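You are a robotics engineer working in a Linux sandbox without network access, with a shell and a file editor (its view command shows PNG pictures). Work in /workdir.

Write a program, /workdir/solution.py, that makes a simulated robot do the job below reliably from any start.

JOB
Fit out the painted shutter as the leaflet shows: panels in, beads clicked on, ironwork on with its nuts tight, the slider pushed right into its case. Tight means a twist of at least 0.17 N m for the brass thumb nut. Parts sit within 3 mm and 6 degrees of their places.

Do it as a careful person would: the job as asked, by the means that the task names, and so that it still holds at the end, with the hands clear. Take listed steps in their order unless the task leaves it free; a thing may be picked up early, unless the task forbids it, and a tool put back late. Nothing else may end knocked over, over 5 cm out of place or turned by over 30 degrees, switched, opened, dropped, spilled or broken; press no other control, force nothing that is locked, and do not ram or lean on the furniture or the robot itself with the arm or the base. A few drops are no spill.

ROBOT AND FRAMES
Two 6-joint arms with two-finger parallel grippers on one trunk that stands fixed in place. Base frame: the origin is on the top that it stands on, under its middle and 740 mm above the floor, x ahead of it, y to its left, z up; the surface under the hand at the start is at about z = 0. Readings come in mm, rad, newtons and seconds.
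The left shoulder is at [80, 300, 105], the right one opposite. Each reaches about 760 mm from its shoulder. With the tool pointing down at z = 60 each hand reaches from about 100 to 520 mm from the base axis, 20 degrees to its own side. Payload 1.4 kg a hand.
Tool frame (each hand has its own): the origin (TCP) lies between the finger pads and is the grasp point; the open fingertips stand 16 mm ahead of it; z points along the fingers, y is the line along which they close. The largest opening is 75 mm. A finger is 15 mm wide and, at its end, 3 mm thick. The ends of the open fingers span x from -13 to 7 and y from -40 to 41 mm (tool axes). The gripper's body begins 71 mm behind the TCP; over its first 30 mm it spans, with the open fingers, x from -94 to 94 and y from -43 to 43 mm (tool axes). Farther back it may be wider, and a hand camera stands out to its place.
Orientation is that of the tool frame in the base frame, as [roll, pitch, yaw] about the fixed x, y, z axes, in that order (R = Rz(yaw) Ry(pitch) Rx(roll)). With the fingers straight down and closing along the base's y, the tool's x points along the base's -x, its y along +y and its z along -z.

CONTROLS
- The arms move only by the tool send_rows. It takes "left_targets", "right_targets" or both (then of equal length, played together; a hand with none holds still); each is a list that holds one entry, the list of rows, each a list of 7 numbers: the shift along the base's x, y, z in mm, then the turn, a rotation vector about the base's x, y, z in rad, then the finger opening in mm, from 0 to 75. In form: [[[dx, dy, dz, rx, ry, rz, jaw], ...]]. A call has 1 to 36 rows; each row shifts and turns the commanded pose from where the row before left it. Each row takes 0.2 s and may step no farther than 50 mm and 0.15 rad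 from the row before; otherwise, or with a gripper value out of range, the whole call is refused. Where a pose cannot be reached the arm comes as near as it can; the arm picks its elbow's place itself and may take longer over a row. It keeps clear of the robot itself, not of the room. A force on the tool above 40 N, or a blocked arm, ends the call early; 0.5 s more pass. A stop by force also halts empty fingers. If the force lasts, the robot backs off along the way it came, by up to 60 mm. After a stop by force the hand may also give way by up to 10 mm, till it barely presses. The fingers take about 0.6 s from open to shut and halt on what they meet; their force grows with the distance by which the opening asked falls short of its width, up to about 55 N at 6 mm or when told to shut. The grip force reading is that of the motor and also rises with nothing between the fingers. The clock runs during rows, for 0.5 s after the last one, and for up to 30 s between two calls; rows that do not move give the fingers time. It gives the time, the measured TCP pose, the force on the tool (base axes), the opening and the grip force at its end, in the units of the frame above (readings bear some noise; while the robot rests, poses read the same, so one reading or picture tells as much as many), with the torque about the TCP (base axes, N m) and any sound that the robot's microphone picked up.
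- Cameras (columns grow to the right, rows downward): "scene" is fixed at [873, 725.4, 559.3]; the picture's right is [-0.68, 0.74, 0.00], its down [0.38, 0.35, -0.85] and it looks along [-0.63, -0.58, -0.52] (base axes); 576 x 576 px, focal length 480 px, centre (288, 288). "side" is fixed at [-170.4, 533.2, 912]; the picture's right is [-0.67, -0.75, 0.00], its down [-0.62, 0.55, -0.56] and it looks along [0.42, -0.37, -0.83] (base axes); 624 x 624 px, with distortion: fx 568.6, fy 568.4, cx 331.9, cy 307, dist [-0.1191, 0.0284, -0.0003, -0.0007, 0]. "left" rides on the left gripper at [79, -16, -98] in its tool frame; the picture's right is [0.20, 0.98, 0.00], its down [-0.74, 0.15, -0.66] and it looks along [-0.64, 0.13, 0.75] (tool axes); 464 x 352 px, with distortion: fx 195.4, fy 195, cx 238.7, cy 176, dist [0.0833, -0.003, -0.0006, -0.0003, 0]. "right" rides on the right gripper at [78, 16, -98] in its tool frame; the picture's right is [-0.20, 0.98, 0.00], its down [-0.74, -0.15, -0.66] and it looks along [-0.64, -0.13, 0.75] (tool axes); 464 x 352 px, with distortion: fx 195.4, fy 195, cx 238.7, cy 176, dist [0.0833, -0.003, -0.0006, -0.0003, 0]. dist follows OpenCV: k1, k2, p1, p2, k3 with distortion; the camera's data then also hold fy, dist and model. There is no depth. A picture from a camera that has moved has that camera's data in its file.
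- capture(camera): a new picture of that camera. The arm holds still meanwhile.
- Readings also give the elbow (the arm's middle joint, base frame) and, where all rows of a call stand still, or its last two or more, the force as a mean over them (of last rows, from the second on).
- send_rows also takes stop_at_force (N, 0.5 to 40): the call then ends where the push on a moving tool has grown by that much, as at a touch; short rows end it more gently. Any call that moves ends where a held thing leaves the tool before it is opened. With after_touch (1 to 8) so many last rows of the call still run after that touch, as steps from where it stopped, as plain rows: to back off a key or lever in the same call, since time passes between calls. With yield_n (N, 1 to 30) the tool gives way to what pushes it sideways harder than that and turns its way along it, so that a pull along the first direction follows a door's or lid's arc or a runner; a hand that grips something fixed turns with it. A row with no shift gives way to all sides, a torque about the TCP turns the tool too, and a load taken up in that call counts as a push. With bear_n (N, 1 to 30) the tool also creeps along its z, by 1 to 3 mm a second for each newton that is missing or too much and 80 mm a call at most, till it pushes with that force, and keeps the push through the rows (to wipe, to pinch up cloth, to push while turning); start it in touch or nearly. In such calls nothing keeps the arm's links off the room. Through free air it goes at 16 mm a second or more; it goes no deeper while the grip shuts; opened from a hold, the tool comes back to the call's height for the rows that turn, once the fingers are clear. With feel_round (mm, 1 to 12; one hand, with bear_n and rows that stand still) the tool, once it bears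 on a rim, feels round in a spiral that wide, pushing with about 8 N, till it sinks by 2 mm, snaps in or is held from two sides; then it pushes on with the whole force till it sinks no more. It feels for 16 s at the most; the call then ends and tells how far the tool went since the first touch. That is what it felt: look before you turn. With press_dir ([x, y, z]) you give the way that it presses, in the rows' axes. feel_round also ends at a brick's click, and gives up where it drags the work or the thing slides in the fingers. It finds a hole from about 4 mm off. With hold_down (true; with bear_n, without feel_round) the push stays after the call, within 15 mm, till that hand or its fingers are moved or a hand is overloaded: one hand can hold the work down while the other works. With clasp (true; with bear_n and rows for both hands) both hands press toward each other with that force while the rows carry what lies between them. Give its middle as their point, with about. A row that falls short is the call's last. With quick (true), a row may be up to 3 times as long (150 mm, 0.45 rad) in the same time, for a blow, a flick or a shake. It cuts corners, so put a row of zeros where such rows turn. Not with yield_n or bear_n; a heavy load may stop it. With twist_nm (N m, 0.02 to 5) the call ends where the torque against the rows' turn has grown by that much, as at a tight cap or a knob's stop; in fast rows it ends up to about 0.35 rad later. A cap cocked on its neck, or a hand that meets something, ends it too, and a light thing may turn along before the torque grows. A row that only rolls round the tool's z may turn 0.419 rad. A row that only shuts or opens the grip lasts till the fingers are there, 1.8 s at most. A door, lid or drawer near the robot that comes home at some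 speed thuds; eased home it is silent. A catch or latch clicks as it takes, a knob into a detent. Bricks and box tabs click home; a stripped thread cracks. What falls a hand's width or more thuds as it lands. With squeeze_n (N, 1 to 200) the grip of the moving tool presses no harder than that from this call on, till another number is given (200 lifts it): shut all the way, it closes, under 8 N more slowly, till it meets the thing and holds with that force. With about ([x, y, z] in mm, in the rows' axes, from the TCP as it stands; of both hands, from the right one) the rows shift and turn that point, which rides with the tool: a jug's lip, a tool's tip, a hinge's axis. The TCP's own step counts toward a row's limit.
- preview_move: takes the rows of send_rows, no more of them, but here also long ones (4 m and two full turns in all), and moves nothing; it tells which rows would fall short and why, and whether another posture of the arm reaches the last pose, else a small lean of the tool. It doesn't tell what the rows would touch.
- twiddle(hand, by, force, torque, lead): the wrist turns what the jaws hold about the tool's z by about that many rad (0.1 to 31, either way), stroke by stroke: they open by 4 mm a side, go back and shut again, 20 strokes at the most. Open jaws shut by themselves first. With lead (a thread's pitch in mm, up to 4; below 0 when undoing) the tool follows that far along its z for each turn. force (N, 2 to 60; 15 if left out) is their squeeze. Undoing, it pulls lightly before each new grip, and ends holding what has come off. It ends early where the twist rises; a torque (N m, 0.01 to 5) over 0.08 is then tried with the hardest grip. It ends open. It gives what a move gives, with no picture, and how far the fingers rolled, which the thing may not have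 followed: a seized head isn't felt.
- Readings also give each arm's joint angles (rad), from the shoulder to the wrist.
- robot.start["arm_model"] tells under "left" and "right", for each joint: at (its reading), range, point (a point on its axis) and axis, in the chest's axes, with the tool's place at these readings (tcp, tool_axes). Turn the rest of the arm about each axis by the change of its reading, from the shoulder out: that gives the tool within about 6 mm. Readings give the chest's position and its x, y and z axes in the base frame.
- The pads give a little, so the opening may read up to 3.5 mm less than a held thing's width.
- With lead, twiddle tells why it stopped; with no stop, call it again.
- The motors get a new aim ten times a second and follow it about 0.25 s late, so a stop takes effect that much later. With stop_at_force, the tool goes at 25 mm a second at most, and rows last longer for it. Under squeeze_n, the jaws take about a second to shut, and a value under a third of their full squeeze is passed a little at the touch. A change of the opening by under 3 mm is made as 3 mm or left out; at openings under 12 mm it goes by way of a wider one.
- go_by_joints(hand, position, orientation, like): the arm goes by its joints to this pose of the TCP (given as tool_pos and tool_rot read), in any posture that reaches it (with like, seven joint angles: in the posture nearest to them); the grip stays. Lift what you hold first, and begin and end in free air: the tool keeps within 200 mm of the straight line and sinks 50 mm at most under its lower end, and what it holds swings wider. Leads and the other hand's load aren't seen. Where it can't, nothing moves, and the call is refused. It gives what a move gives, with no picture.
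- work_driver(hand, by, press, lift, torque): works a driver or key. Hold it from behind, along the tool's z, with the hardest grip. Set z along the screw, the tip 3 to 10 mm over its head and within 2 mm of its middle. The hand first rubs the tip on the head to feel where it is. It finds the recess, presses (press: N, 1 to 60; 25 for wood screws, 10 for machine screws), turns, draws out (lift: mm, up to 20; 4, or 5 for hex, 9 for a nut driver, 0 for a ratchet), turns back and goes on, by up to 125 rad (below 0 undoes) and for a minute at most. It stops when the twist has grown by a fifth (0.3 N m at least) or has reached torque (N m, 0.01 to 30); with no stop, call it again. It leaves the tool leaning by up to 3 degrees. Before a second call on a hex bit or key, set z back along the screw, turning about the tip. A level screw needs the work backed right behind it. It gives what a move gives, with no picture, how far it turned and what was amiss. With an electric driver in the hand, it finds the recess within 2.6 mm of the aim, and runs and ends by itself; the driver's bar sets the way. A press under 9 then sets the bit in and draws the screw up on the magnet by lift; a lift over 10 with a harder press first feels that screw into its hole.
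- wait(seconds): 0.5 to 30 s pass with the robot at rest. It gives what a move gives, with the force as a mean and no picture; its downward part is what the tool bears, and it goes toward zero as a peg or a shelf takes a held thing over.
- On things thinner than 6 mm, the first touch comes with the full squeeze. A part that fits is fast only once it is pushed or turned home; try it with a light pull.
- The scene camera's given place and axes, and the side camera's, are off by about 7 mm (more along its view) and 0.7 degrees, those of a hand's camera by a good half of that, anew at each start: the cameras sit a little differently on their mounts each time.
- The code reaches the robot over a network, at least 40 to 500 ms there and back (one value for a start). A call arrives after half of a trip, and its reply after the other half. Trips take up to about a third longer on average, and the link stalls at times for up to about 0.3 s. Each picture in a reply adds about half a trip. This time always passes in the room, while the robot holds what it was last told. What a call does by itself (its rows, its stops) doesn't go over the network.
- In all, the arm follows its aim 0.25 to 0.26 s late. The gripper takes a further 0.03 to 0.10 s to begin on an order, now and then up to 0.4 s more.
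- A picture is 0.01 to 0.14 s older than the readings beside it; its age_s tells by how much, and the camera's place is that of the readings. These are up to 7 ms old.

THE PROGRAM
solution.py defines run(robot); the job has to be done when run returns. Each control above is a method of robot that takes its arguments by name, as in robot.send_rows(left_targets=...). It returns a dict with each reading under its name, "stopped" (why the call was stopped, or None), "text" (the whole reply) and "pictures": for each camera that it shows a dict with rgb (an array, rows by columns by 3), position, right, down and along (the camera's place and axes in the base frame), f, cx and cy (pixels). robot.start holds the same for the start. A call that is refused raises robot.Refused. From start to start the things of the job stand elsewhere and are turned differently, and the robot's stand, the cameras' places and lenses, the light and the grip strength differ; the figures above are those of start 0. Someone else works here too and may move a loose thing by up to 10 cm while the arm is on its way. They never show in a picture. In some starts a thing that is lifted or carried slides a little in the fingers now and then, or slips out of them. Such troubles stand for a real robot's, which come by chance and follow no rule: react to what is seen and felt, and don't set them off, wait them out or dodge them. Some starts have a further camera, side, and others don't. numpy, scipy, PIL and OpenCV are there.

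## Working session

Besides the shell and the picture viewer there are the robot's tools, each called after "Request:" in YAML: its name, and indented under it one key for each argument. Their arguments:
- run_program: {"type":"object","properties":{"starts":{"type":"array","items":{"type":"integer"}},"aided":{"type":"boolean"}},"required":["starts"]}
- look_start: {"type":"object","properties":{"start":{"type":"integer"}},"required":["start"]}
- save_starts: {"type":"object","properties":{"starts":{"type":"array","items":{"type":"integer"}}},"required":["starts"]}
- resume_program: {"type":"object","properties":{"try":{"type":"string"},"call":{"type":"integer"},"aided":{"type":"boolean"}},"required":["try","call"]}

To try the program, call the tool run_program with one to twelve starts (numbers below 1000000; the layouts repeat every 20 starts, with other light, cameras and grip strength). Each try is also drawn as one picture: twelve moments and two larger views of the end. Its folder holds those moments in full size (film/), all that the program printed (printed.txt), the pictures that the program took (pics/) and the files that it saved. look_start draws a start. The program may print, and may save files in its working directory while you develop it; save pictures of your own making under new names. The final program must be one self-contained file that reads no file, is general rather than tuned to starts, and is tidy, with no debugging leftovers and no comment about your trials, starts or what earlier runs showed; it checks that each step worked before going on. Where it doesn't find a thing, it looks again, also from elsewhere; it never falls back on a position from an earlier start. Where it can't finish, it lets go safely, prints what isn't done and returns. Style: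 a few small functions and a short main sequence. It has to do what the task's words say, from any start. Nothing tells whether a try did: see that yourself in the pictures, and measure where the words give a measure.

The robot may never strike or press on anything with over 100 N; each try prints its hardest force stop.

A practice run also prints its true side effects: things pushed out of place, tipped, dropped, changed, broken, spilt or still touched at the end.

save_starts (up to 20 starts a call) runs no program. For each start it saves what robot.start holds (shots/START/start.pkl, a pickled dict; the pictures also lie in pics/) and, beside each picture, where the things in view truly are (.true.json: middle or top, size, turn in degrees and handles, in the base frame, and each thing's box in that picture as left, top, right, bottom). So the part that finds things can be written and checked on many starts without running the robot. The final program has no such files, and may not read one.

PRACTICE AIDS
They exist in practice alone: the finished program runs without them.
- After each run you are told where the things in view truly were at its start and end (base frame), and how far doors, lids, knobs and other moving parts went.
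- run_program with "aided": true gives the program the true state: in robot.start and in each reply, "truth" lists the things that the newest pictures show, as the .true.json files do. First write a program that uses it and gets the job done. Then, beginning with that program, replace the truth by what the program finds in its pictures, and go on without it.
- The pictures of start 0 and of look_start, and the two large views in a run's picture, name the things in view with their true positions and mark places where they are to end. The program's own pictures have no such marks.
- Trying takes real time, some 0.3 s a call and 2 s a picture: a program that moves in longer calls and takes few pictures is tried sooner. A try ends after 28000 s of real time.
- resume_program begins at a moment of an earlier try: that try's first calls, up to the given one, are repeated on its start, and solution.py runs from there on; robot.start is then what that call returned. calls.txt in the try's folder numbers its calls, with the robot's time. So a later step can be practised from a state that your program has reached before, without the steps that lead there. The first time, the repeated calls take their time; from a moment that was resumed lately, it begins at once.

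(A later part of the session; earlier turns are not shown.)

Request:
run_program:
  starts: [2,3,16,19,18,17,11,15,10,1,5,0]
  aided: true

```text
start 2: the program ran to its end; ended at 2326 s after 1708 calls; force stops 0; side effects: none; picture: runs/010_start2/film.png
truly, at the start (base frame, mm): orange shutter panel middle [239.0, 447.0, 20.0], turned -90.0 degrees; orange shutter panel middle [361.0, 447.0, 20.0], turned -90.0 degrees; black shutter hinge middle [490.0, 493.0, 17.0], turned -97.0 degrees; black shutter hinge middle [476.0, 370.0, 17.0], turned 118.0 degrees; black bow handle middle [501.0, 170.0, 31.0], turned 99.0 degrees; black tower bolt case middle [512.0, -39.0, 18.0], turned -90.0 degrees; tower bolt slider middle [504.0, -242.0, 26.0], turned 69.0 degrees; long teal bead strip middle [302.0, -240.0, 16.0], turned -90.0 degrees; long teal bead strip middle [350.0, -240.0, 16.0], turned -90.0 degrees; long teal bead strip middle [398.0, -240.0, 16.0], turned -90.0 degrees; long teal bead strip middle [446.0, -240.0, 16.0], turned -90.0 degrees; short teal bead strip middle [219.0, 331.0, 16.0], turned 17.0 degrees; short teal bead strip middle [164.0, 187.0, 9.0], turned -153.0 degrees; short teal bead strip middle [361.0, 355.0, 16.0], turned -90.0 degrees; short teal bead strip middle [350.0, 306.0, 16.0], turned 83.0 degrees; brass thumb nut middle [247.0, -307.0, 19.0], turned -143.0 degrees
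truly, at the end (base frame, mm): orange shutter panel middle [327.0, -19.0, 38.0], turned 90.0 degrees; orange shutter panel middle [327.0, 150.0, 38.0], turned -90.0 degrees; black shutter hinge middle [431.0, 190.0, 45.0], turned -90.0 degrees; black shutter hinge middle [430.0, -60.0, 45.0], turned -90.0 degrees; black bow handle middle [234.0, 160.0, 59.0], turned 90.0 degrees; black tower bolt case middle [233.0, -49.0, 46.0], turned -90.0 degrees; tower bolt slider middle [233.0, -86.0, 58.0], turned -90.0 degrees; long teal bead strip middle [277.0, 150.0, 44.0], turned -90.0 degrees; long teal bead strip middle [377.0, -20.0, 44.0], turned -90.0 degrees; long teal bead strip middle [377.0, 150.0, 44.0], turned -90.0 degrees; long teal bead strip middle [277.0, -20.0, 44.0], turned -90.0 degrees; short teal bead strip middle [327.0, 90.0, 44.0], turned -91.0 degrees; short teal bead strip middle [327.0, -80.0, 44.0], turned 90.0 degrees; short teal bead strip middle [327.0, 210.0, 44.0], turned -91.0 degrees; short teal bead strip middle [327.0, 40.0, 44.0], turned 89.0 degrees; brass thumb nut middle [415.0, 190.0, 51.0], turned -93.0 degrees

start 3: the program ran to its end; ended at 2702 s after 2239 calls; force stops 1, the hardest at 40 N; side effects: none; picture: runs/010_start3/film.png
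truly, at the start (base frame, mm): orange shutter panel middle [241.0, 449.0, 20.0], turned -7.0 degrees; orange shutter panel middle [361.0, 497.0, 20.0], turned -90.0 degrees; black shutter hinge middle [522.0, 512.0, 17.0], turned 76.0 degrees; black shutter hinge middle [482.0, 402.0, 17.0], turned -90.0 degrees; black bow handle middle [512.0, 220.0, 31.0], turned -90.0 degrees; black tower bolt case middle [506.0, -73.0, 18.0], turned -85.0 degrees; tower bolt slider middle [510.0, -262.0, 26.0], turned -87.0 degrees; long teal bead strip middle [302.0, -190.0, 16.0], turned -90.0 degrees; long teal bead strip middle [350.0, -190.0, 16.0], turned -90.0 degrees; long teal bead strip middle [398.0, -190.0, 16.0], turned -90.0 degrees; long teal bead strip middle [446.0, -190.0, 16.0], turned -90.0 degrees; short teal bead strip middle [156.0, 298.0, 12.0], turned -29.0 degrees; short teal bead strip middle [239.0, 358.0, 16.0], turned -90.0 degrees; short teal bead strip middle [437.0, 560.0, 16.0], turned 14.0 degrees; short teal bead strip middle [361.0, 358.0, 16.0], turned -90.0 degrees; brass thumb nut middle [219.0, -271.0, 19.0], turned -87.0 degrees
truly, at the end (base frame, mm): orange shutter panel middle [327.0, 200.0, 38.0], turned -90.0 degrees; orange shutter panel middle [327.0, 30.0, 38.0], turned 90.0 degrees; black shutter hinge middle [431.0, 239.0, 45.0], turned -90.0 degrees; black shutter hinge middle [430.0, -10.0, 45.0], turned -90.0 degrees; black bow handle middle [235.0, 210.0, 59.0], turned -90.0 degrees; black tower bolt case middle [235.0, 1.0, 46.0], turned -90.0 degrees; tower bolt slider middle [234.0, -35.0, 58.0], turned -90.0 degrees; long teal bead strip middle [278.0, 200.0, 44.0], turned -90.0 degrees; long teal bead strip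 middle [378.0, 200.0, 44.0], turned -90.0 degrees; long teal bead strip middle [378.0, 30.0, 44.0], turned -90.0 degrees; long teal bead strip middle [278.0, 30.0, 44.0], turned -90.0 degrees; short teal bead strip middle [328.0, 260.0, 44.0], turned -91.0 degrees; short teal bead strip middle [328.0, 90.0, 44.0], turned -91.0 degrees; short teal bead strip middle [328.0, 140.0, 44.0], turned 89.0 degrees; short teal bead strip middle [327.0, -30.0, 44.0], turned -90.0 degrees; brass thumb nut middle [235.0, 290.0, 51.0], turned -146.0 degrees

start 16: the program ran to its end; ended at 2248 s after 1975 calls; force stops 0; side effects: none; picture: runs/010_start16/film.png
truly, at the start (base frame, mm): orange shutter panel middle [224.0, 425.0, 20.0], turned -159.0 degrees; orange shutter panel middle [358.0, 502.0, 17.0], turned -80.0 degrees; black shutter hinge middle [496.0, 413.0, 17.0], turned -117.0 degrees; black shutter hinge middle [473.0, 267.0, 17.0], turned -4.0 degrees; black bow handle middle [512.0, 120.0, 31.0], turned -90.0 degrees; black tower bolt case middle [512.0, -89.0, 18.0], turned -90.0 degrees; tower bolt slider middle [512.0, -302.0, 26.0], turned -90.0 degrees; long teal bead strip middle [302.0, -290.0, 16.0], turned -90.0 degrees; long teal bead strip middle [350.0, -290.0, 16.0], turned -90.0 degrees; long teal bead strip middle [398.0, -290.0, 16.0], turned -90.0 degrees; long teal bead strip middle [446.0, -290.0, 16.0], turned -90.0 degrees; short teal bead strip middle [239.0, 305.0, 16.0], turned -90.0 degrees; short teal bead strip middle [154.0, 218.0, 12.0], turned 144.0 degrees; short teal bead strip middle [382.0, 336.0, 16.0], turned 29.0 degrees; short teal bead strip middle [361.0, 258.0, 16.0], turned -90.0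 degrees; brass thumb nut middle [245.0, -421.0, 19.0], turned -80.0 degrees
truly, at the end (base frame, mm): orange shutter panel middle [327.0, 100.0, 38.0], turned 90.0 degrees; orange shutter panel middle [327.0, -69.0, 38.0], turned 90.0 degrees; black shutter hinge middle [430.0, 140.0, 45.0], turned -90.0 degrees; black shutter hinge middle [430.0, -111.0, 45.0], turned -91.0 degrees; black bow handle middle [234.0, 110.0, 59.0], turned 90.0 degrees; black tower bolt case middle [234.0, -98.0, 46.0], turned -90.0 degrees; tower bolt slider middle [234.0, -135.0, 58.0], turned -90.0 degrees; long teal bead strip middle [277.0, 100.0, 44.0], turned -90.0 degrees; long teal bead strip middle [377.0, 100.0, 44.0], turned -90.0 degrees; long teal bead strip middle [377.0, -70.0, 44.0], turned -90.0 degrees; long teal bead strip middle [277.0, -70.0, 44.0], turned -90.0 degrees; short teal bead strip middle [327.0, 40.0, 44.0], turned -91.0 degrees; short teal bead strip middle [327.0, -130.0, 44.0], turned 91.0 degrees; short teal bead strip middle [327.0, 160.0, 44.0], turned -90.0 degrees; short teal bead strip middle [327.0, -10.0, 44.0], turned -90.0 degrees; brass thumb nut middle [234.0, 31.0, 51.0], turned -59.0 degrees

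start 19: the program ran to its end; ended at 3677 s after 3462 calls; force stops 0; side effects: none; picture: runs/010_start19/film.png
truly, at the start (base frame, mm): orange shutter panel middle [239.0, 447.0, 20.0], turned -90.0 degrees; orange shutter panel middle [361.0, 447.0, 20.0], turned -90.0 degrees; black shutter hinge middle [472.0, 486.0, 17.0], turned 167.0 degrees; black shutter hinge middle [476.0, 332.0, 17.0], turned 112.0 degrees; black bow handle middle [512.0, 170.0, 31.0], turned -90.0 degrees; black tower bolt case middle [512.0, -39.0, 18.0], turned -90.0 degrees; tower bolt slider middle [512.0, -252.0, 26.0], turned -90.0 degrees; long teal bead strip middle [302.0, -240.0, 16.0], turned -90.0 degrees; long teal bead strip middle [350.0, -240.0, 16.0], turned -90.0 degrees; long teal bead strip middle [398.0, -240.0, 16.0], turned -90.0 degrees; long teal bead strip middle [446.0, -240.0, 16.0], turned -90.0 degrees; short teal bead strip middle [160.0, 220.0, 9.0], turned 7.0 degrees; short teal bead strip middle [239.0, 308.0, 16.0], turned -90.0 degrees; short teal bead strip middle [361.0, 355.0, 16.0], turned -90.0 degrees; short teal bead strip middle [361.0, 308.0, 16.0], turned -90.0 degrees; brass thumb nut middle [233.0, -331.0, 19.0], turned 96.0 degrees
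truly, at the end (base frame, mm): orange shutter panel middle [327.0, -20.0, 38.0], turned 90.0 degrees; orange shutter panel middle [327.0, 150.0, 38.0], turned -90.0 degrees; black shutter hinge middle [431.0, 190.0, 45.0], turned -90.0 degrees; black shutter hinge middle [429.0, -61.0, 45.0], turned -91.0 degrees; black bow handle middle [234.0, 160.0, 59.0], turned 90.0 degrees; black tower bolt case middle [233.0, -48.0, 46.0], turned -90.0 degrees; tower bolt slider middle [233.0, -85.0, 58.0], turned -90.0 degrees; long teal bead strip middle [277.0, 150.0, 44.0], turned -90.0 degrees; long teal bead strip middle [377.0, -20.0, 44.0], turned -90.0 degrees; long teal bead strip middle [377.0, 150.0, 44.0], turned -90.0 degrees; long teal bead strip middle [277.0, -20.0, 44.0], turned -90.0 degrees; short teal bead strip middle [327.0, -80.0, 44.0], turned 90.0 degrees; short teal bead strip middle [327.0, 90.0, 44.0], turned -91.0 degrees; short teal bead strip middle [327.0, 210.0, 44.0], turned -91.0 degrees; short teal bead strip middle [327.0, 40.0, 44.0], turned -91.0 degrees; brass thumb nut middle [234.0, 240.0, 51.0], turned 157.0 degrees
FAILED nut 4 it was not found

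start 18: the program ran to its end; ended at 3403 s after 2113 calls; force stops 0; side effects: sh nut2 is still touched; picture: runs/010_start18/film.png
truly, at the start (base frame, mm): orange shutter panel middle [230.0, 480.0, 20.0], turned -112.0 degrees; orange shutter panel middle [377.0, 543.0, 20.0], turned -15.0 degrees; black shutter hinge middle [506.0, 500.0, 17.0], turned 92.0 degrees; black shutter hinge middle [482.0, 402.0, 17.0], turned -90.0 degrees; black bow handle middle [512.0, 220.0, 31.0], turned -90.0 degrees; black tower bolt case middle [512.0, 11.0, 18.0], turned -90.0 degrees; tower bolt slider middle [512.0, -202.0, 26.0], turned -90.0 degrees; long teal bead strip middle [302.0, -190.0, 16.0], turned -90.0 degrees; long teal bead strip middle [350.0, -190.0, 16.0], turned -90.0 degrees; long teal bead strip middle [398.0, -190.0, 16.0], turned -90.0 degrees; long teal bead strip middle [446.0, -190.0, 16.0], turned -90.0 degrees; short teal bead strip middle [218.0, 389.0, 16.0], turned -90.0 degrees; short teal bead strip middle [239.0, 358.0, 16.0], turned -90.0 degrees; short teal bead strip middle [360.0, 427.0, 16.0], turned 133.0 degrees; short teal bead strip middle [390.0, 355.0, 16.0], turned 80.0 degrees; brass thumb nut middle [264.0, -241.0, 19.0], turned -175.0 degrees
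truly, at the end (base frame, mm): orange shutter panel middle [326.0, 199.0, 38.0], turned -90.0 degrees; orange shutter panel middle [326.0, 30.0, 38.0], turned -90.0 degrees; black shutter hinge middle [477.0, -2.0, 34.0], turned -90.0 degrees; black shutter hinge middle [489.0, -16.0, 17.0], turned -90.0 degrees; black bow handle middle [234.0, 209.0, 59.0], turned 90.0 degrees; black tower bolt case middle [234.0, 1.0, 46.0], turned -90.0 degrees; tower bolt slider middle [511.0, -203.0, 26.0], turned -90.0 degrees; long teal bead strip middle [277.0, 199.0, 44.0], turned -90.0 degrees; long teal bead strip middle [376.0, 29.0, 44.0], turned -90.0 degrees; long teal bead strip middle [377.0, 199.0, 44.0], turned -91.0 degrees; long teal bead strip middle [276.0, 29.0, 44.0], turned -90.0 degrees; short teal bead strip middle [327.0, 139.0, 44.0], turned -91.0 degrees; short teal bead strip middle [327.0, 89.0, 44.0], turned -91.0 degrees; short teal bead strip middle [327.0, 259.0, 44.0], turned 89.0 degrees; short teal bead strip middle [326.0, -31.0, 44.0], turned 89.0 degrees; brass thumb nut middle [415.0, 239.0, 51.0], turned -172.0 degrees
FAILED hinge 0 it was not found
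FAILED hinge 1 it was not found
OVERTIME

start 17: the program ran to its end; ended at 3296 s after 2115 calls; force stops 1, the hardest at 40 N; side effects: sh slider is still touched; picture: runs/010_start17/film.png
truly, at the start (base frame, mm): orange shutter panel middle [221.0, 202.0, 20.0], turned -170.0 degrees; orange shutter panel middle [370.0, 241.0, 17.0], turned -113.0 degrees; black shutter hinge middle [511.0, 201.0, 17.0], turned 68.0 degrees; black shutter hinge middle [481.0, 85.0, 17.0], turned 68.0 degrees; black bow handle middle [512.0, -130.0, 31.0], turned -90.0 degrees; black tower bolt case middle [512.0, -339.0, 18.0], turned -90.0 degrees; tower bolt slider middle [512.0, -552.0, 26.0], turned -90.0 degrees; long teal bead strip middle [302.0, -540.0, 16.0], turned -90.0 degrees; long teal bead strip middle [350.0, -540.0, 16.0], turned -90.0 degrees; long teal bead strip middle [398.0, -540.0, 16.0], turned -90.0 degrees; long teal bead strip middle [446.0, -540.0, 16.0], turned -90.0 degrees; short teal bead strip middle [140.0, -69.0, 12.0], turned -81.0 degrees; short teal bead strip middle [207.0, 7.0, 16.0], turned -100.0 degrees; short teal bead strip middle [361.0, 55.0, 16.0], turned -90.0 degrees; short teal bead strip middle [361.0, 8.0, 16.0], turned -90.0 degrees; brass thumb nut middle [238.0, -663.0, 19.0], turned -151.0 degrees
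truly, at the end (base frame, mm): orange shutter panel middle [327.0, -150.0, 38.0], turned 90.0 degrees; orange shutter panel middle [327.0, -320.0, 38.0], turned -90.0 degrees; black shutter hinge middle [476.0, -116.0, 32.0], turned -90.0 degrees; black shutter hinge middle [430.0, -360.0, 45.0], turned -90.0 degrees; black bow handle middle [235.0, -141.0, 59.0], turned 90.0 degrees; black tower bolt case middle [234.0, -350.0, 46.0], turned -90.0 degrees; tower bolt slider middle [218.0, -256.0, 89.0], turned -127.0 degrees; long teal bead strip middle [277.0, -150.0, 44.0], turned 90.0 degrees; long teal bead strip middle [377.0, -150.0, 44.0], turned -90.0 degrees; long teal bead strip middle [377.0, -320.0, 44.0], turned -90.0 degrees; long teal bead strip middle [277.0, -320.0, 44.0], turned -90.0 degrees; short teal bead strip middle [327.0, -380.0, 44.0], turned -90.0 degrees; short teal bead strip middle [327.0, -210.0, 44.0], turned 90.0 degrees; short teal bead strip middle [327.0, -90.0, 44.0], turned -90.0 degrees; short teal bead strip middle [327.0, -260.0, 44.0], turned -89.0 degrees; brass thumb nut middle [234.0, -220.0, 51.0], turned -83.0 degrees
FAILED hinge 1 it lies otherwise than it seemed
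OVERTIME

start 11: the program ran to its end; ended at 2494 s after 1917 calls; force stops 9, the hardest at 46 N; side effects: sh nut1 is still touched; sh nut4 is still touched; picture: runs/010_start11/film.png
truly, at the start (base frame, mm): orange shutter panel middle [169.0, 566.0, 20.0], turned 136.0 degrees; orange shutter panel middle [311.0, 547.0, 20.0], turned -90.0 degrees; black shutter hinge middle [456.0, 567.0, 17.0], turned 59.0 degrees; black shutter hinge middle [424.0, 452.0, 17.0], turned -2.0 degrees; black bow handle middle [462.0, 270.0, 31.0], turned -90.0 degrees; black tower bolt case middle [462.0, 61.0, 18.0], turned -90.0 degrees; tower bolt slider middle [436.0, -173.0, 26.0], turned -91.0 degrees; long teal bead strip middle [252.0, -140.0, 16.0], turned -90.0 degrees; long teal bead strip middle [300.0, -140.0, 16.0], turned -90.0 degrees; long teal bead strip middle [348.0, -140.0, 16.0], turned -90.0 degrees; long teal bead strip middle [396.0, -140.0, 16.0], turned -90.0 degrees; short teal bead strip middle [163.0, 448.0, 16.0], turned -91.0 degrees; short teal bead strip middle [189.0, 408.0, 16.0], turned -90.0 degrees; short teal bead strip middle [311.0, 455.0, 16.0], turned -90.0 degrees; short teal bead strip middle [311.0, 408.0, 16.0], turned -90.0 degrees; brass thumb nut middle [181.0, -235.0, 19.0], turned 159.0 degrees
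truly, at the end (base frame, mm): orange shutter panel middle [297.0, 87.0, 42.0], turned 92.0 degrees; orange shutter panel middle [292.0, 256.0, 47.0], turned -88.0 degrees; black shutter hinge middle [394.0, 300.0, 55.0], turned -88.0 degrees; black shutter hinge middle [401.0, 50.0, 47.0], turned -88.0 degrees; black bow handle middle [199.0, 263.0, 69.0], turned 92.0 degrees; black tower bolt case middle [205.0, 55.0, 49.0], turned -88.0 degrees; tower bolt slider middle [463.0, -160.0, 26.0], turned -89.0 degrees; long teal bead strip middle [242.0, 255.0, 53.0], turned -88.0 degrees; long teal bead strip middle [347.0, 88.0, 48.0], turned -88.0 degrees; long teal bead strip middle [342.0, 258.0, 53.0], turned -88.0 degrees; long teal bead strip middle [247.0, 85.0, 48.0], turned -88.0 degrees; short teal bead strip middle [290.0, 317.0, 55.0], turned -89.0 degrees; short teal bead strip middle [295.0, 147.0, 50.0], turned -89.0 degrees; short teal bead strip middle [294.0, 197.0, 51.0], turned -89.0 degrees; short teal bead strip middle [299.0, 27.0, 46.0], turned -89.0 degrees; brass thumb nut middle [210.0, -230.0, 19.0], turned 161.0 degrees
OVERTIME

start 15: the program ran to its end; ended at 3135 s after 4389 calls; force stops 1, the hardest at 49 N; side effects: none; picture: runs/010_start15/film.png
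truly, at the start (base frame, mm): orange shutter panel middle [176.0, 522.0, 20.0], turned 70.0 degrees; orange shutter panel middle [311.0, 497.0, 20.0], turned -90.0 degrees; black shutter hinge middle [432.0, 510.0, 17.0], turned -90.0 degrees; black shutter hinge middle [452.0, 404.0, 17.0], turned -169.0 degrees; black bow handle middle [462.0, 220.0, 31.0], turned -90.0 degrees; black tower bolt case middle [462.0, 11.0, 18.0], turned -90.0 degrees; tower bolt slider middle [462.0, -202.0, 26.0], turned -90.0 degrees; long teal bead strip middle [252.0, -190.0, 16.0], turned -90.0 degrees; long teal bead strip middle [300.0, -190.0, 16.0], turned -90.0 degrees; long teal bead strip middle [348.0, -190.0, 16.0], turned -90.0 degrees; long teal bead strip middle [396.0, -190.0, 16.0], turned -90.0 degrees; short teal bead strip middle [189.0, 405.0, 16.0], turned -90.0 degrees; short teal bead strip middle [189.0, 358.0, 16.0], turned -90.0 degrees; short teal bead strip middle [224.0, 646.0, 7.0], turned 46.0 degrees; short teal bead strip middle [311.0, 358.0, 16.0], turned -90.0 degrees; brass thumb nut middle [174.0, -252.0, 19.0], turned -166.0 degrees
truly, at the end (base frame, mm): orange shutter panel middle [276.0, 29.0, 38.0], turned -90.0 degrees; orange shutter panel middle [276.0, 199.0, 38.0], turned -90.0 degrees; black shutter hinge middle [380.0, 239.0, 45.0], turned -90.0 degrees; black shutter hinge middle [380.0, -10.0, 45.0], turned -90.0 degrees; black bow handle middle [183.0, 210.0, 59.0], turned 90.0 degrees; black tower bolt case middle [184.0, 0.0, 46.0], turned -90.0 degrees; tower bolt slider middle [462.0, -203.0, 26.0], turned -90.0 degrees; long teal bead strip middle [226.0, 200.0, 44.0], turned -90.0 degrees; long teal bead strip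 middle [326.0, 200.0, 44.0], turned -90.0 degrees; long teal bead strip middle [326.0, 30.0, 44.0], turned -90.0 degrees; long teal bead strip middle [226.0, 30.0, 44.0], turned -90.0 degrees; short teal bead strip middle [276.0, 140.0, 44.0], turned -90.0 degrees; short teal bead strip middle [276.0, 90.0, 44.0], turned -89.0 degrees; short teal bead strip middle [276.0, 260.0, 44.0], turned -91.0 degrees; short teal bead strip middle [276.0, -30.0, 44.0], turned -90.0 degrees; brass thumb nut middle [364.0, 240.0, 51.0], turned -96.0 degrees
OVERTIME

start 10: the program ran to its end; ended at 2371 s after 2018 calls; force stops 0; side effects: none; picture: runs/010_start10/film.png
truly, at the start (base frame, mm): orange shutter panel middle [211.0, 363.0, 20.0], turned 123.0 degrees; orange shutter panel middle [363.0, 426.0, 19.0], turned 66.0 degrees; black shutter hinge middle [479.0, 346.0, 17.0], turned 84.0 degrees; black shutter hinge middle [482.0, 252.0, 17.0], turned -90.0 degrees; black bow handle middle [512.0, 89.0, 31.0], turned -89.0 degrees; black tower bolt case middle [512.0, -139.0, 18.0], turned -90.0 degrees; tower bolt slider middle [512.0, -352.0, 26.0], turned -90.0 degrees; long teal bead strip middle [302.0, -340.0, 16.0], turned -90.0 degrees; long teal bead strip middle [350.0, -340.0, 16.0], turned -90.0 degrees; long teal bead strip middle [398.0, -340.0, 16.0], turned -90.0 degrees; long teal bead strip middle [446.0, -340.0, 16.0], turned -90.0 degrees; short teal bead strip middle [200.0, 236.0, 16.0], turned 65.0 degrees; short teal bead strip middle [124.0, 111.0, 7.0], turned -157.0 degrees; short teal bead strip middle [361.0, 255.0, 16.0], turned -90.0 degrees; short teal bead strip middle [361.0, 208.0, 16.0], turned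 -90.0 degrees; brass thumb nut middle [216.0, -440.0, 19.0], turned 58.0 degrees
truly, at the end (base frame, mm): orange shutter panel middle [327.0, 49.0, 38.0], turned 90.0 degrees; orange shutter panel middle [327.0, -120.0, 38.0], turned -90.0 degrees; black shutter hinge middle [429.0, 89.0, 45.0], turned -90.0 degrees; black shutter hinge middle [430.0, -161.0, 45.0], turned -89.0 degrees; black bow handle middle [235.0, 59.0, 59.0], turned 90.0 degrees; black tower bolt case middle [234.0, -149.0, 46.0], turned -90.0 degrees; tower bolt slider middle [235.0, -185.0, 58.0], turned -90.0 degrees; long teal bead strip middle [277.0, 50.0, 44.0], turned -90.0 degrees; long teal bead strip middle [377.0, -120.0, 44.0], turned -90.0 degrees; long teal bead strip middle [377.0, 50.0, 44.0], turned -90.0 degrees; long teal bead strip middle [277.0, -120.0, 44.0], turned -90.0 degrees; short teal bead strip middle [327.0, 110.0, 44.0], turned 89.0 degrees; short teal bead strip middle [327.0, -180.0, 44.0], turned 90.0 degrees; short teal bead strip middle [327.0, -10.0, 44.0], turned -90.0 degrees; short teal bead strip middle [327.0, -60.0, 44.0], turned -90.0 degrees; brass thumb nut middle [234.0, 140.0, 51.0], turned 171.0 degrees

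start 1: the program ran to its end; ended at 2350 s after 1960 calls; force stops 0; side effects: none; picture: runs/010_start1/film.png
truly, at the start (base frame, mm): orange shutter panel middle [239.0, 397.0, 20.0], turned -90.0 degrees; orange shutter panel middle [361.0, 397.0, 20.0], turned -90.0 degrees; black shutter hinge middle [475.0, 443.0, 17.0], turned -69.0 degrees; black shutter hinge middle [482.0, 302.0, 17.0], turned -90.0 degrees; black bow handle middle [479.0, 127.0, 31.0], turned -89.0 degrees; black tower bolt case middle [512.0, -89.0, 18.0], turned -90.0 degrees; tower bolt slider middle [512.0, -302.0, 26.0], turned -90.0 degrees; long teal bead strip middle [302.0, -290.0, 16.0], turned -90.0 degrees; long teal bead strip middle [350.0, -290.0, 16.0], turned -90.0 degrees; long teal bead strip middle [398.0, -290.0, 16.0], turned -90.0 degrees; long teal bead strip middle [446.0, -290.0, 16.0], turned -90.0 degrees; short teal bead strip middle [239.0, 305.0, 16.0], turned -90.0 degrees; short teal bead strip middle [126.0, 217.0, 7.0], turned 2.0 degrees; short teal bead strip middle [361.0, 305.0, 16.0], turned -90.0 degrees; short teal bead strip middle [361.0, 258.0, 16.0], turned -90.0 degrees; brass thumb nut middle [233.0, -347.0, 19.0], turned -36.0 degrees
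truly, at the end (base frame, mm): orange shutter panel middle [327.0, -70.0, 38.0], turned 90.0 degrees; orange shutter panel middle [327.0, 99.0, 38.0], turned -90.0 degrees; black shutter hinge middle [430.0, 139.0, 45.0], turned -90.0 degrees; black shutter hinge middle [429.0, -111.0, 45.0], turned -90.0 degrees; black bow handle middle [235.0, 109.0, 59.0], turned -90.0 degrees; black tower bolt case middle [233.0, -99.0, 46.0], turned -90.0 degrees; tower bolt slider middle [233.0, -135.0, 58.0], turned -90.0 degrees; long teal bead strip middle [277.0, 100.0, 44.0], turned -90.0 degrees; long teal bead strip middle [377.0, 100.0, 44.0], turned -90.0 degrees; long teal bead strip middle [377.0, -70.0, 44.0], turned -90.0 degrees; long teal bead strip middle [277.0, -70.0, 44.0], turned -91.0 degrees; short teal bead strip middle [327.0, 160.0, 44.0], turned -90.0 degrees; short teal bead strip middle [327.0, -10.0, 44.0], turned 90.0 degrees; short teal bead strip middle [327.0, 40.0, 44.0], turned -90.0 degrees; short teal bead strip middle [327.0, -130.0, 44.0], turned -91.0 degrees; brass thumb nut middle [415.0, 139.0, 51.0], turned 13.0 degrees

start 5: the program ran to its end; ended at 2048 s after 1400 calls; force stops 0; side effects: none; picture: runs/010_start5/film.png
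truly, at the start (base frame, mm): orange shutter panel middle [222.0, 189.0, 20.0], turned 86.0 degrees; orange shutter panel middle [354.0, 164.0, 20.0], turned -6.0 degrees; black shutter hinge middle [494.0, 147.0, 17.0], turned 81.0 degrees; black shutter hinge middle [482.0, 52.0, 17.0], turned -90.0 degrees; black bow handle middle [512.0, -130.0, 31.0], turned -90.0 degrees; black tower bolt case middle [512.0, -339.0, 18.0], turned -90.0 degrees; tower bolt slider middle [512.0, -552.0, 26.0], turned -90.0 degrees; long teal bead strip middle [302.0, -540.0, 16.0], turned -90.0 degrees; long teal bead strip middle [350.0, -540.0, 16.0], turned -90.0 degrees; long teal bead strip middle [398.0, -540.0, 16.0], turned -90.0 degrees; long teal bead strip middle [446.0, -540.0, 16.0], turned -90.0 degrees; short teal bead strip middle [239.0, 55.0, 16.0], turned -90.0 degrees; short teal bead strip middle [167.0, -50.0, 13.0], turned 13.0 degrees; short teal bead strip middle [361.0, 55.0, 16.0], turned -90.0 degrees; short teal bead strip middle [261.0, 87.0, 16.0], turned -91.0 degrees; brass thumb nut middle [248.0, -612.0, 19.0], turned -41.0 degrees
truly, at the end (base frame, mm): orange shutter panel middle [327.0, -320.0, 38.0], turned 90.0 degrees; orange shutter panel middle [327.0, -150.0, 38.0], turned -90.0 degrees; black shutter hinge middle [430.0, -110.0, 45.0], turned -90.0 degrees; black shutter hinge middle [430.0, -361.0, 45.0], turned -90.0 degrees; black bow handle middle [235.0, -140.0, 59.0], turned 90.0 degrees; black tower bolt case middle [233.0, -349.0, 46.0], turned -90.0 degrees; tower bolt slider middle [233.0, -385.0, 58.0], turned -90.0 degrees; long teal bead strip middle [277.0, -150.0, 44.0], turned 90.0 degrees; long teal bead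 strip middle [377.0, -320.0, 44.0], turned -90.0 degrees; long teal bead strip middle [377.0, -150.0, 44.0], turned 90.0 degrees; long teal bead strip middle [277.0, -320.0, 44.0], turned -90.0 degrees; short teal bead strip middle [327.0, -210.0, 44.0], turned 90.0 degrees; short teal bead strip middle [327.0, -380.0, 44.0], turned -89.0 degrees; short teal bead strip middle [327.0, -260.0, 44.0], turned -89.0 degrees; short teal bead strip middle [327.0, -90.0, 44.0], turned -90.0 degrees; brass thumb nut middle [415.0, -110.0, 51.0], turned 40.0 degrees

start 0: the program ran to its end; ended at 4078 s after 3254 calls; force stops 0; side effects: none; picture: runs/010_start0/film.png
truly, at the start (base frame, mm): orange shutter panel middle [219.0, 464.0, 20.0], turned -128.0 degrees; orange shutter panel middle [364.0, 495.0, 20.0], turned 170.0 degrees; black shutter hinge middle [495.0, 479.0, 17.0], turned 46.0 degrees; black shutter hinge middle [512.0, 339.0, 17.0], turned 35.0 degrees; black bow handle middle [512.0, 170.0, 31.0], turned -90.0 degrees; black tower bolt case middle [512.0, -39.0, 18.0], turned -90.0 degrees; tower bolt slider middle [512.0, -252.0, 26.0], turned -90.0 degrees; long teal bead strip middle [302.0, -240.0, 16.0], turned -90.0 degrees; long teal bead strip middle [350.0, -240.0, 16.0], turned -90.0 degrees; long teal bead strip middle [398.0, -240.0, 16.0], turned -90.0 degrees; long teal bead strip middle [446.0, -240.0, 16.0], turned -90.0 degrees; short teal bead strip middle [206.0, 350.0, 16.0], turned -86.0 degrees; short teal bead strip middle [239.0, 308.0, 16.0], turned -90.0 degrees; short teal bead strip middle [394.0, 374.0, 16.0], turned -43.0 degrees; short teal bead strip middle [361.0, 308.0, 16.0],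 turned -90.0 degrees; brass thumb nut middle [215.0, -307.0, 19.0], turned 72.0 degrees
truly, at the end (base frame, mm): orange shutter panel middle [327.0, 149.0, 38.0], turned 90.0 degrees; orange shutter panel middle [327.0, -20.0, 38.0], turned 90.0 degrees; black shutter hinge middle [431.0, 189.0, 45.0], turned -90.0 degrees; black shutter hinge middle [429.0, -61.0, 45.0], turned -90.0 degrees; black bow handle middle [235.0, 160.0, 59.0], turned 90.0 degrees; black tower bolt case middle [233.0, -48.0, 46.0], turned -90.0 degrees; tower bolt slider middle [512.0, -253.0, 26.0], turned -90.0 degrees; long teal bead strip middle [277.0, 150.0, 44.0], turned -90.0 degrees; long teal bead strip middle [377.0, -20.0, 44.0], turned -90.0 degrees; long teal bead strip middle [377.0, 150.0, 44.0], turned -90.0 degrees; long teal bead strip middle [277.0, -20.0, 44.0], turned -90.0 degrees; short teal bead strip middle [327.0, 90.0, 44.0], turned -90.0 degrees; short teal bead strip middle [327.0, 40.0, 44.0], turned -90.0 degrees; short teal bead strip middle [327.0, 210.0, 44.0], turned -90.0 degrees; short teal bead strip middle [327.0, -80.0, 44.0], turned -91.0 degrees; brass thumb nut middle [415.0, 190.0, 51.0], turned 140.0 degrees
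FAILED nut 3 it was not found
OVERTIME
```

```bash
cd /workdir && for s in 2 3 16 19 18 17 11 15 10 1 5 0; do echo "== $s: $(grep -c TROUBLE runs/010_start$s/say.txt) troubles; $(tail -1 runs/010_start$s/say.txt)"; done; ls runs/010_start5; cat runs/010_start5/printed.txt; cat sy.sh; df -h . | tail -1
```

```text
== 2: 0 troubles; calls 1387 previews 321 cpu 260 waited 4385 wall 5218 sim 2325.8 MB 159
== 3: 1 troubles; calls 1633 previews 606 cpu 289 waited 5526 wall 6431 sim 2702.1 MB 160
== 16: 5 troubles; calls 1291 previews 684 cpu 300 waited 4062 wall 5033 sim 2247.6 MB 159
== 19: 4 troubles; calls 1823 previews 1639 cpu 1361 waited 4557 wall 6908 sim 3676.6 MB 160
== 18: 7 troubles; calls 1909 previews 204 cpu 637 waited 5729 wall 7003 sim 3403.1 MB 160
== 17: 26 troubles; calls 1793 previews 322 cpu 907 waited 5447 wall 7000 sim 3296.0 MB 160
== 11: 7 troubles; calls 1462 previews 455 cpu 537 waited 5782 wall 7002 sim 2493.9 MB 159
== 15: 5 troubles; calls 1808 previews 2581 cpu 763 waited 5098 wall 7008 sim 3093.3 MB 159
== 10: 5 troubles; calls 1491 previews 527 cpu 304 waited 4427 wall 5404 sim 2370.5 MB 159
== 1: 3 troubles; calls 1474 previews 486 cpu 285 waited 4594 wall 5490 sim 2349.7 MB 159
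== 5: 1 troubles; calls 1258 previews 142 cpu 230 waited 3732 wall 4484 sim 2048.4 MB 160
== 0: 1 troubles; calls 1707 previews 1547 cpu 1985 waited 3869 wall 7001 sim 4078.4 MB 159
calls.txt
film
film.png
log.stream
looks.pkl
pics
printed.txt
say.txt
snaps.pkl
solution.py
#!/bin/sh
# sy.sh RUN START [pattern to drop]
grep -v -E "track|search .* \[\]|^  File|^    |Traceback|${3:-zzzz}" /workdir/runs/$(printf %03d $1)_start$2/say.txt | sed -e 's/-0\.0\b/0/g; s/\b0\.0\b/0/g; s/  */ /g' | cut -c1-${W:-190}
/dev/vda        252G  2.9G   79G   4% /
```

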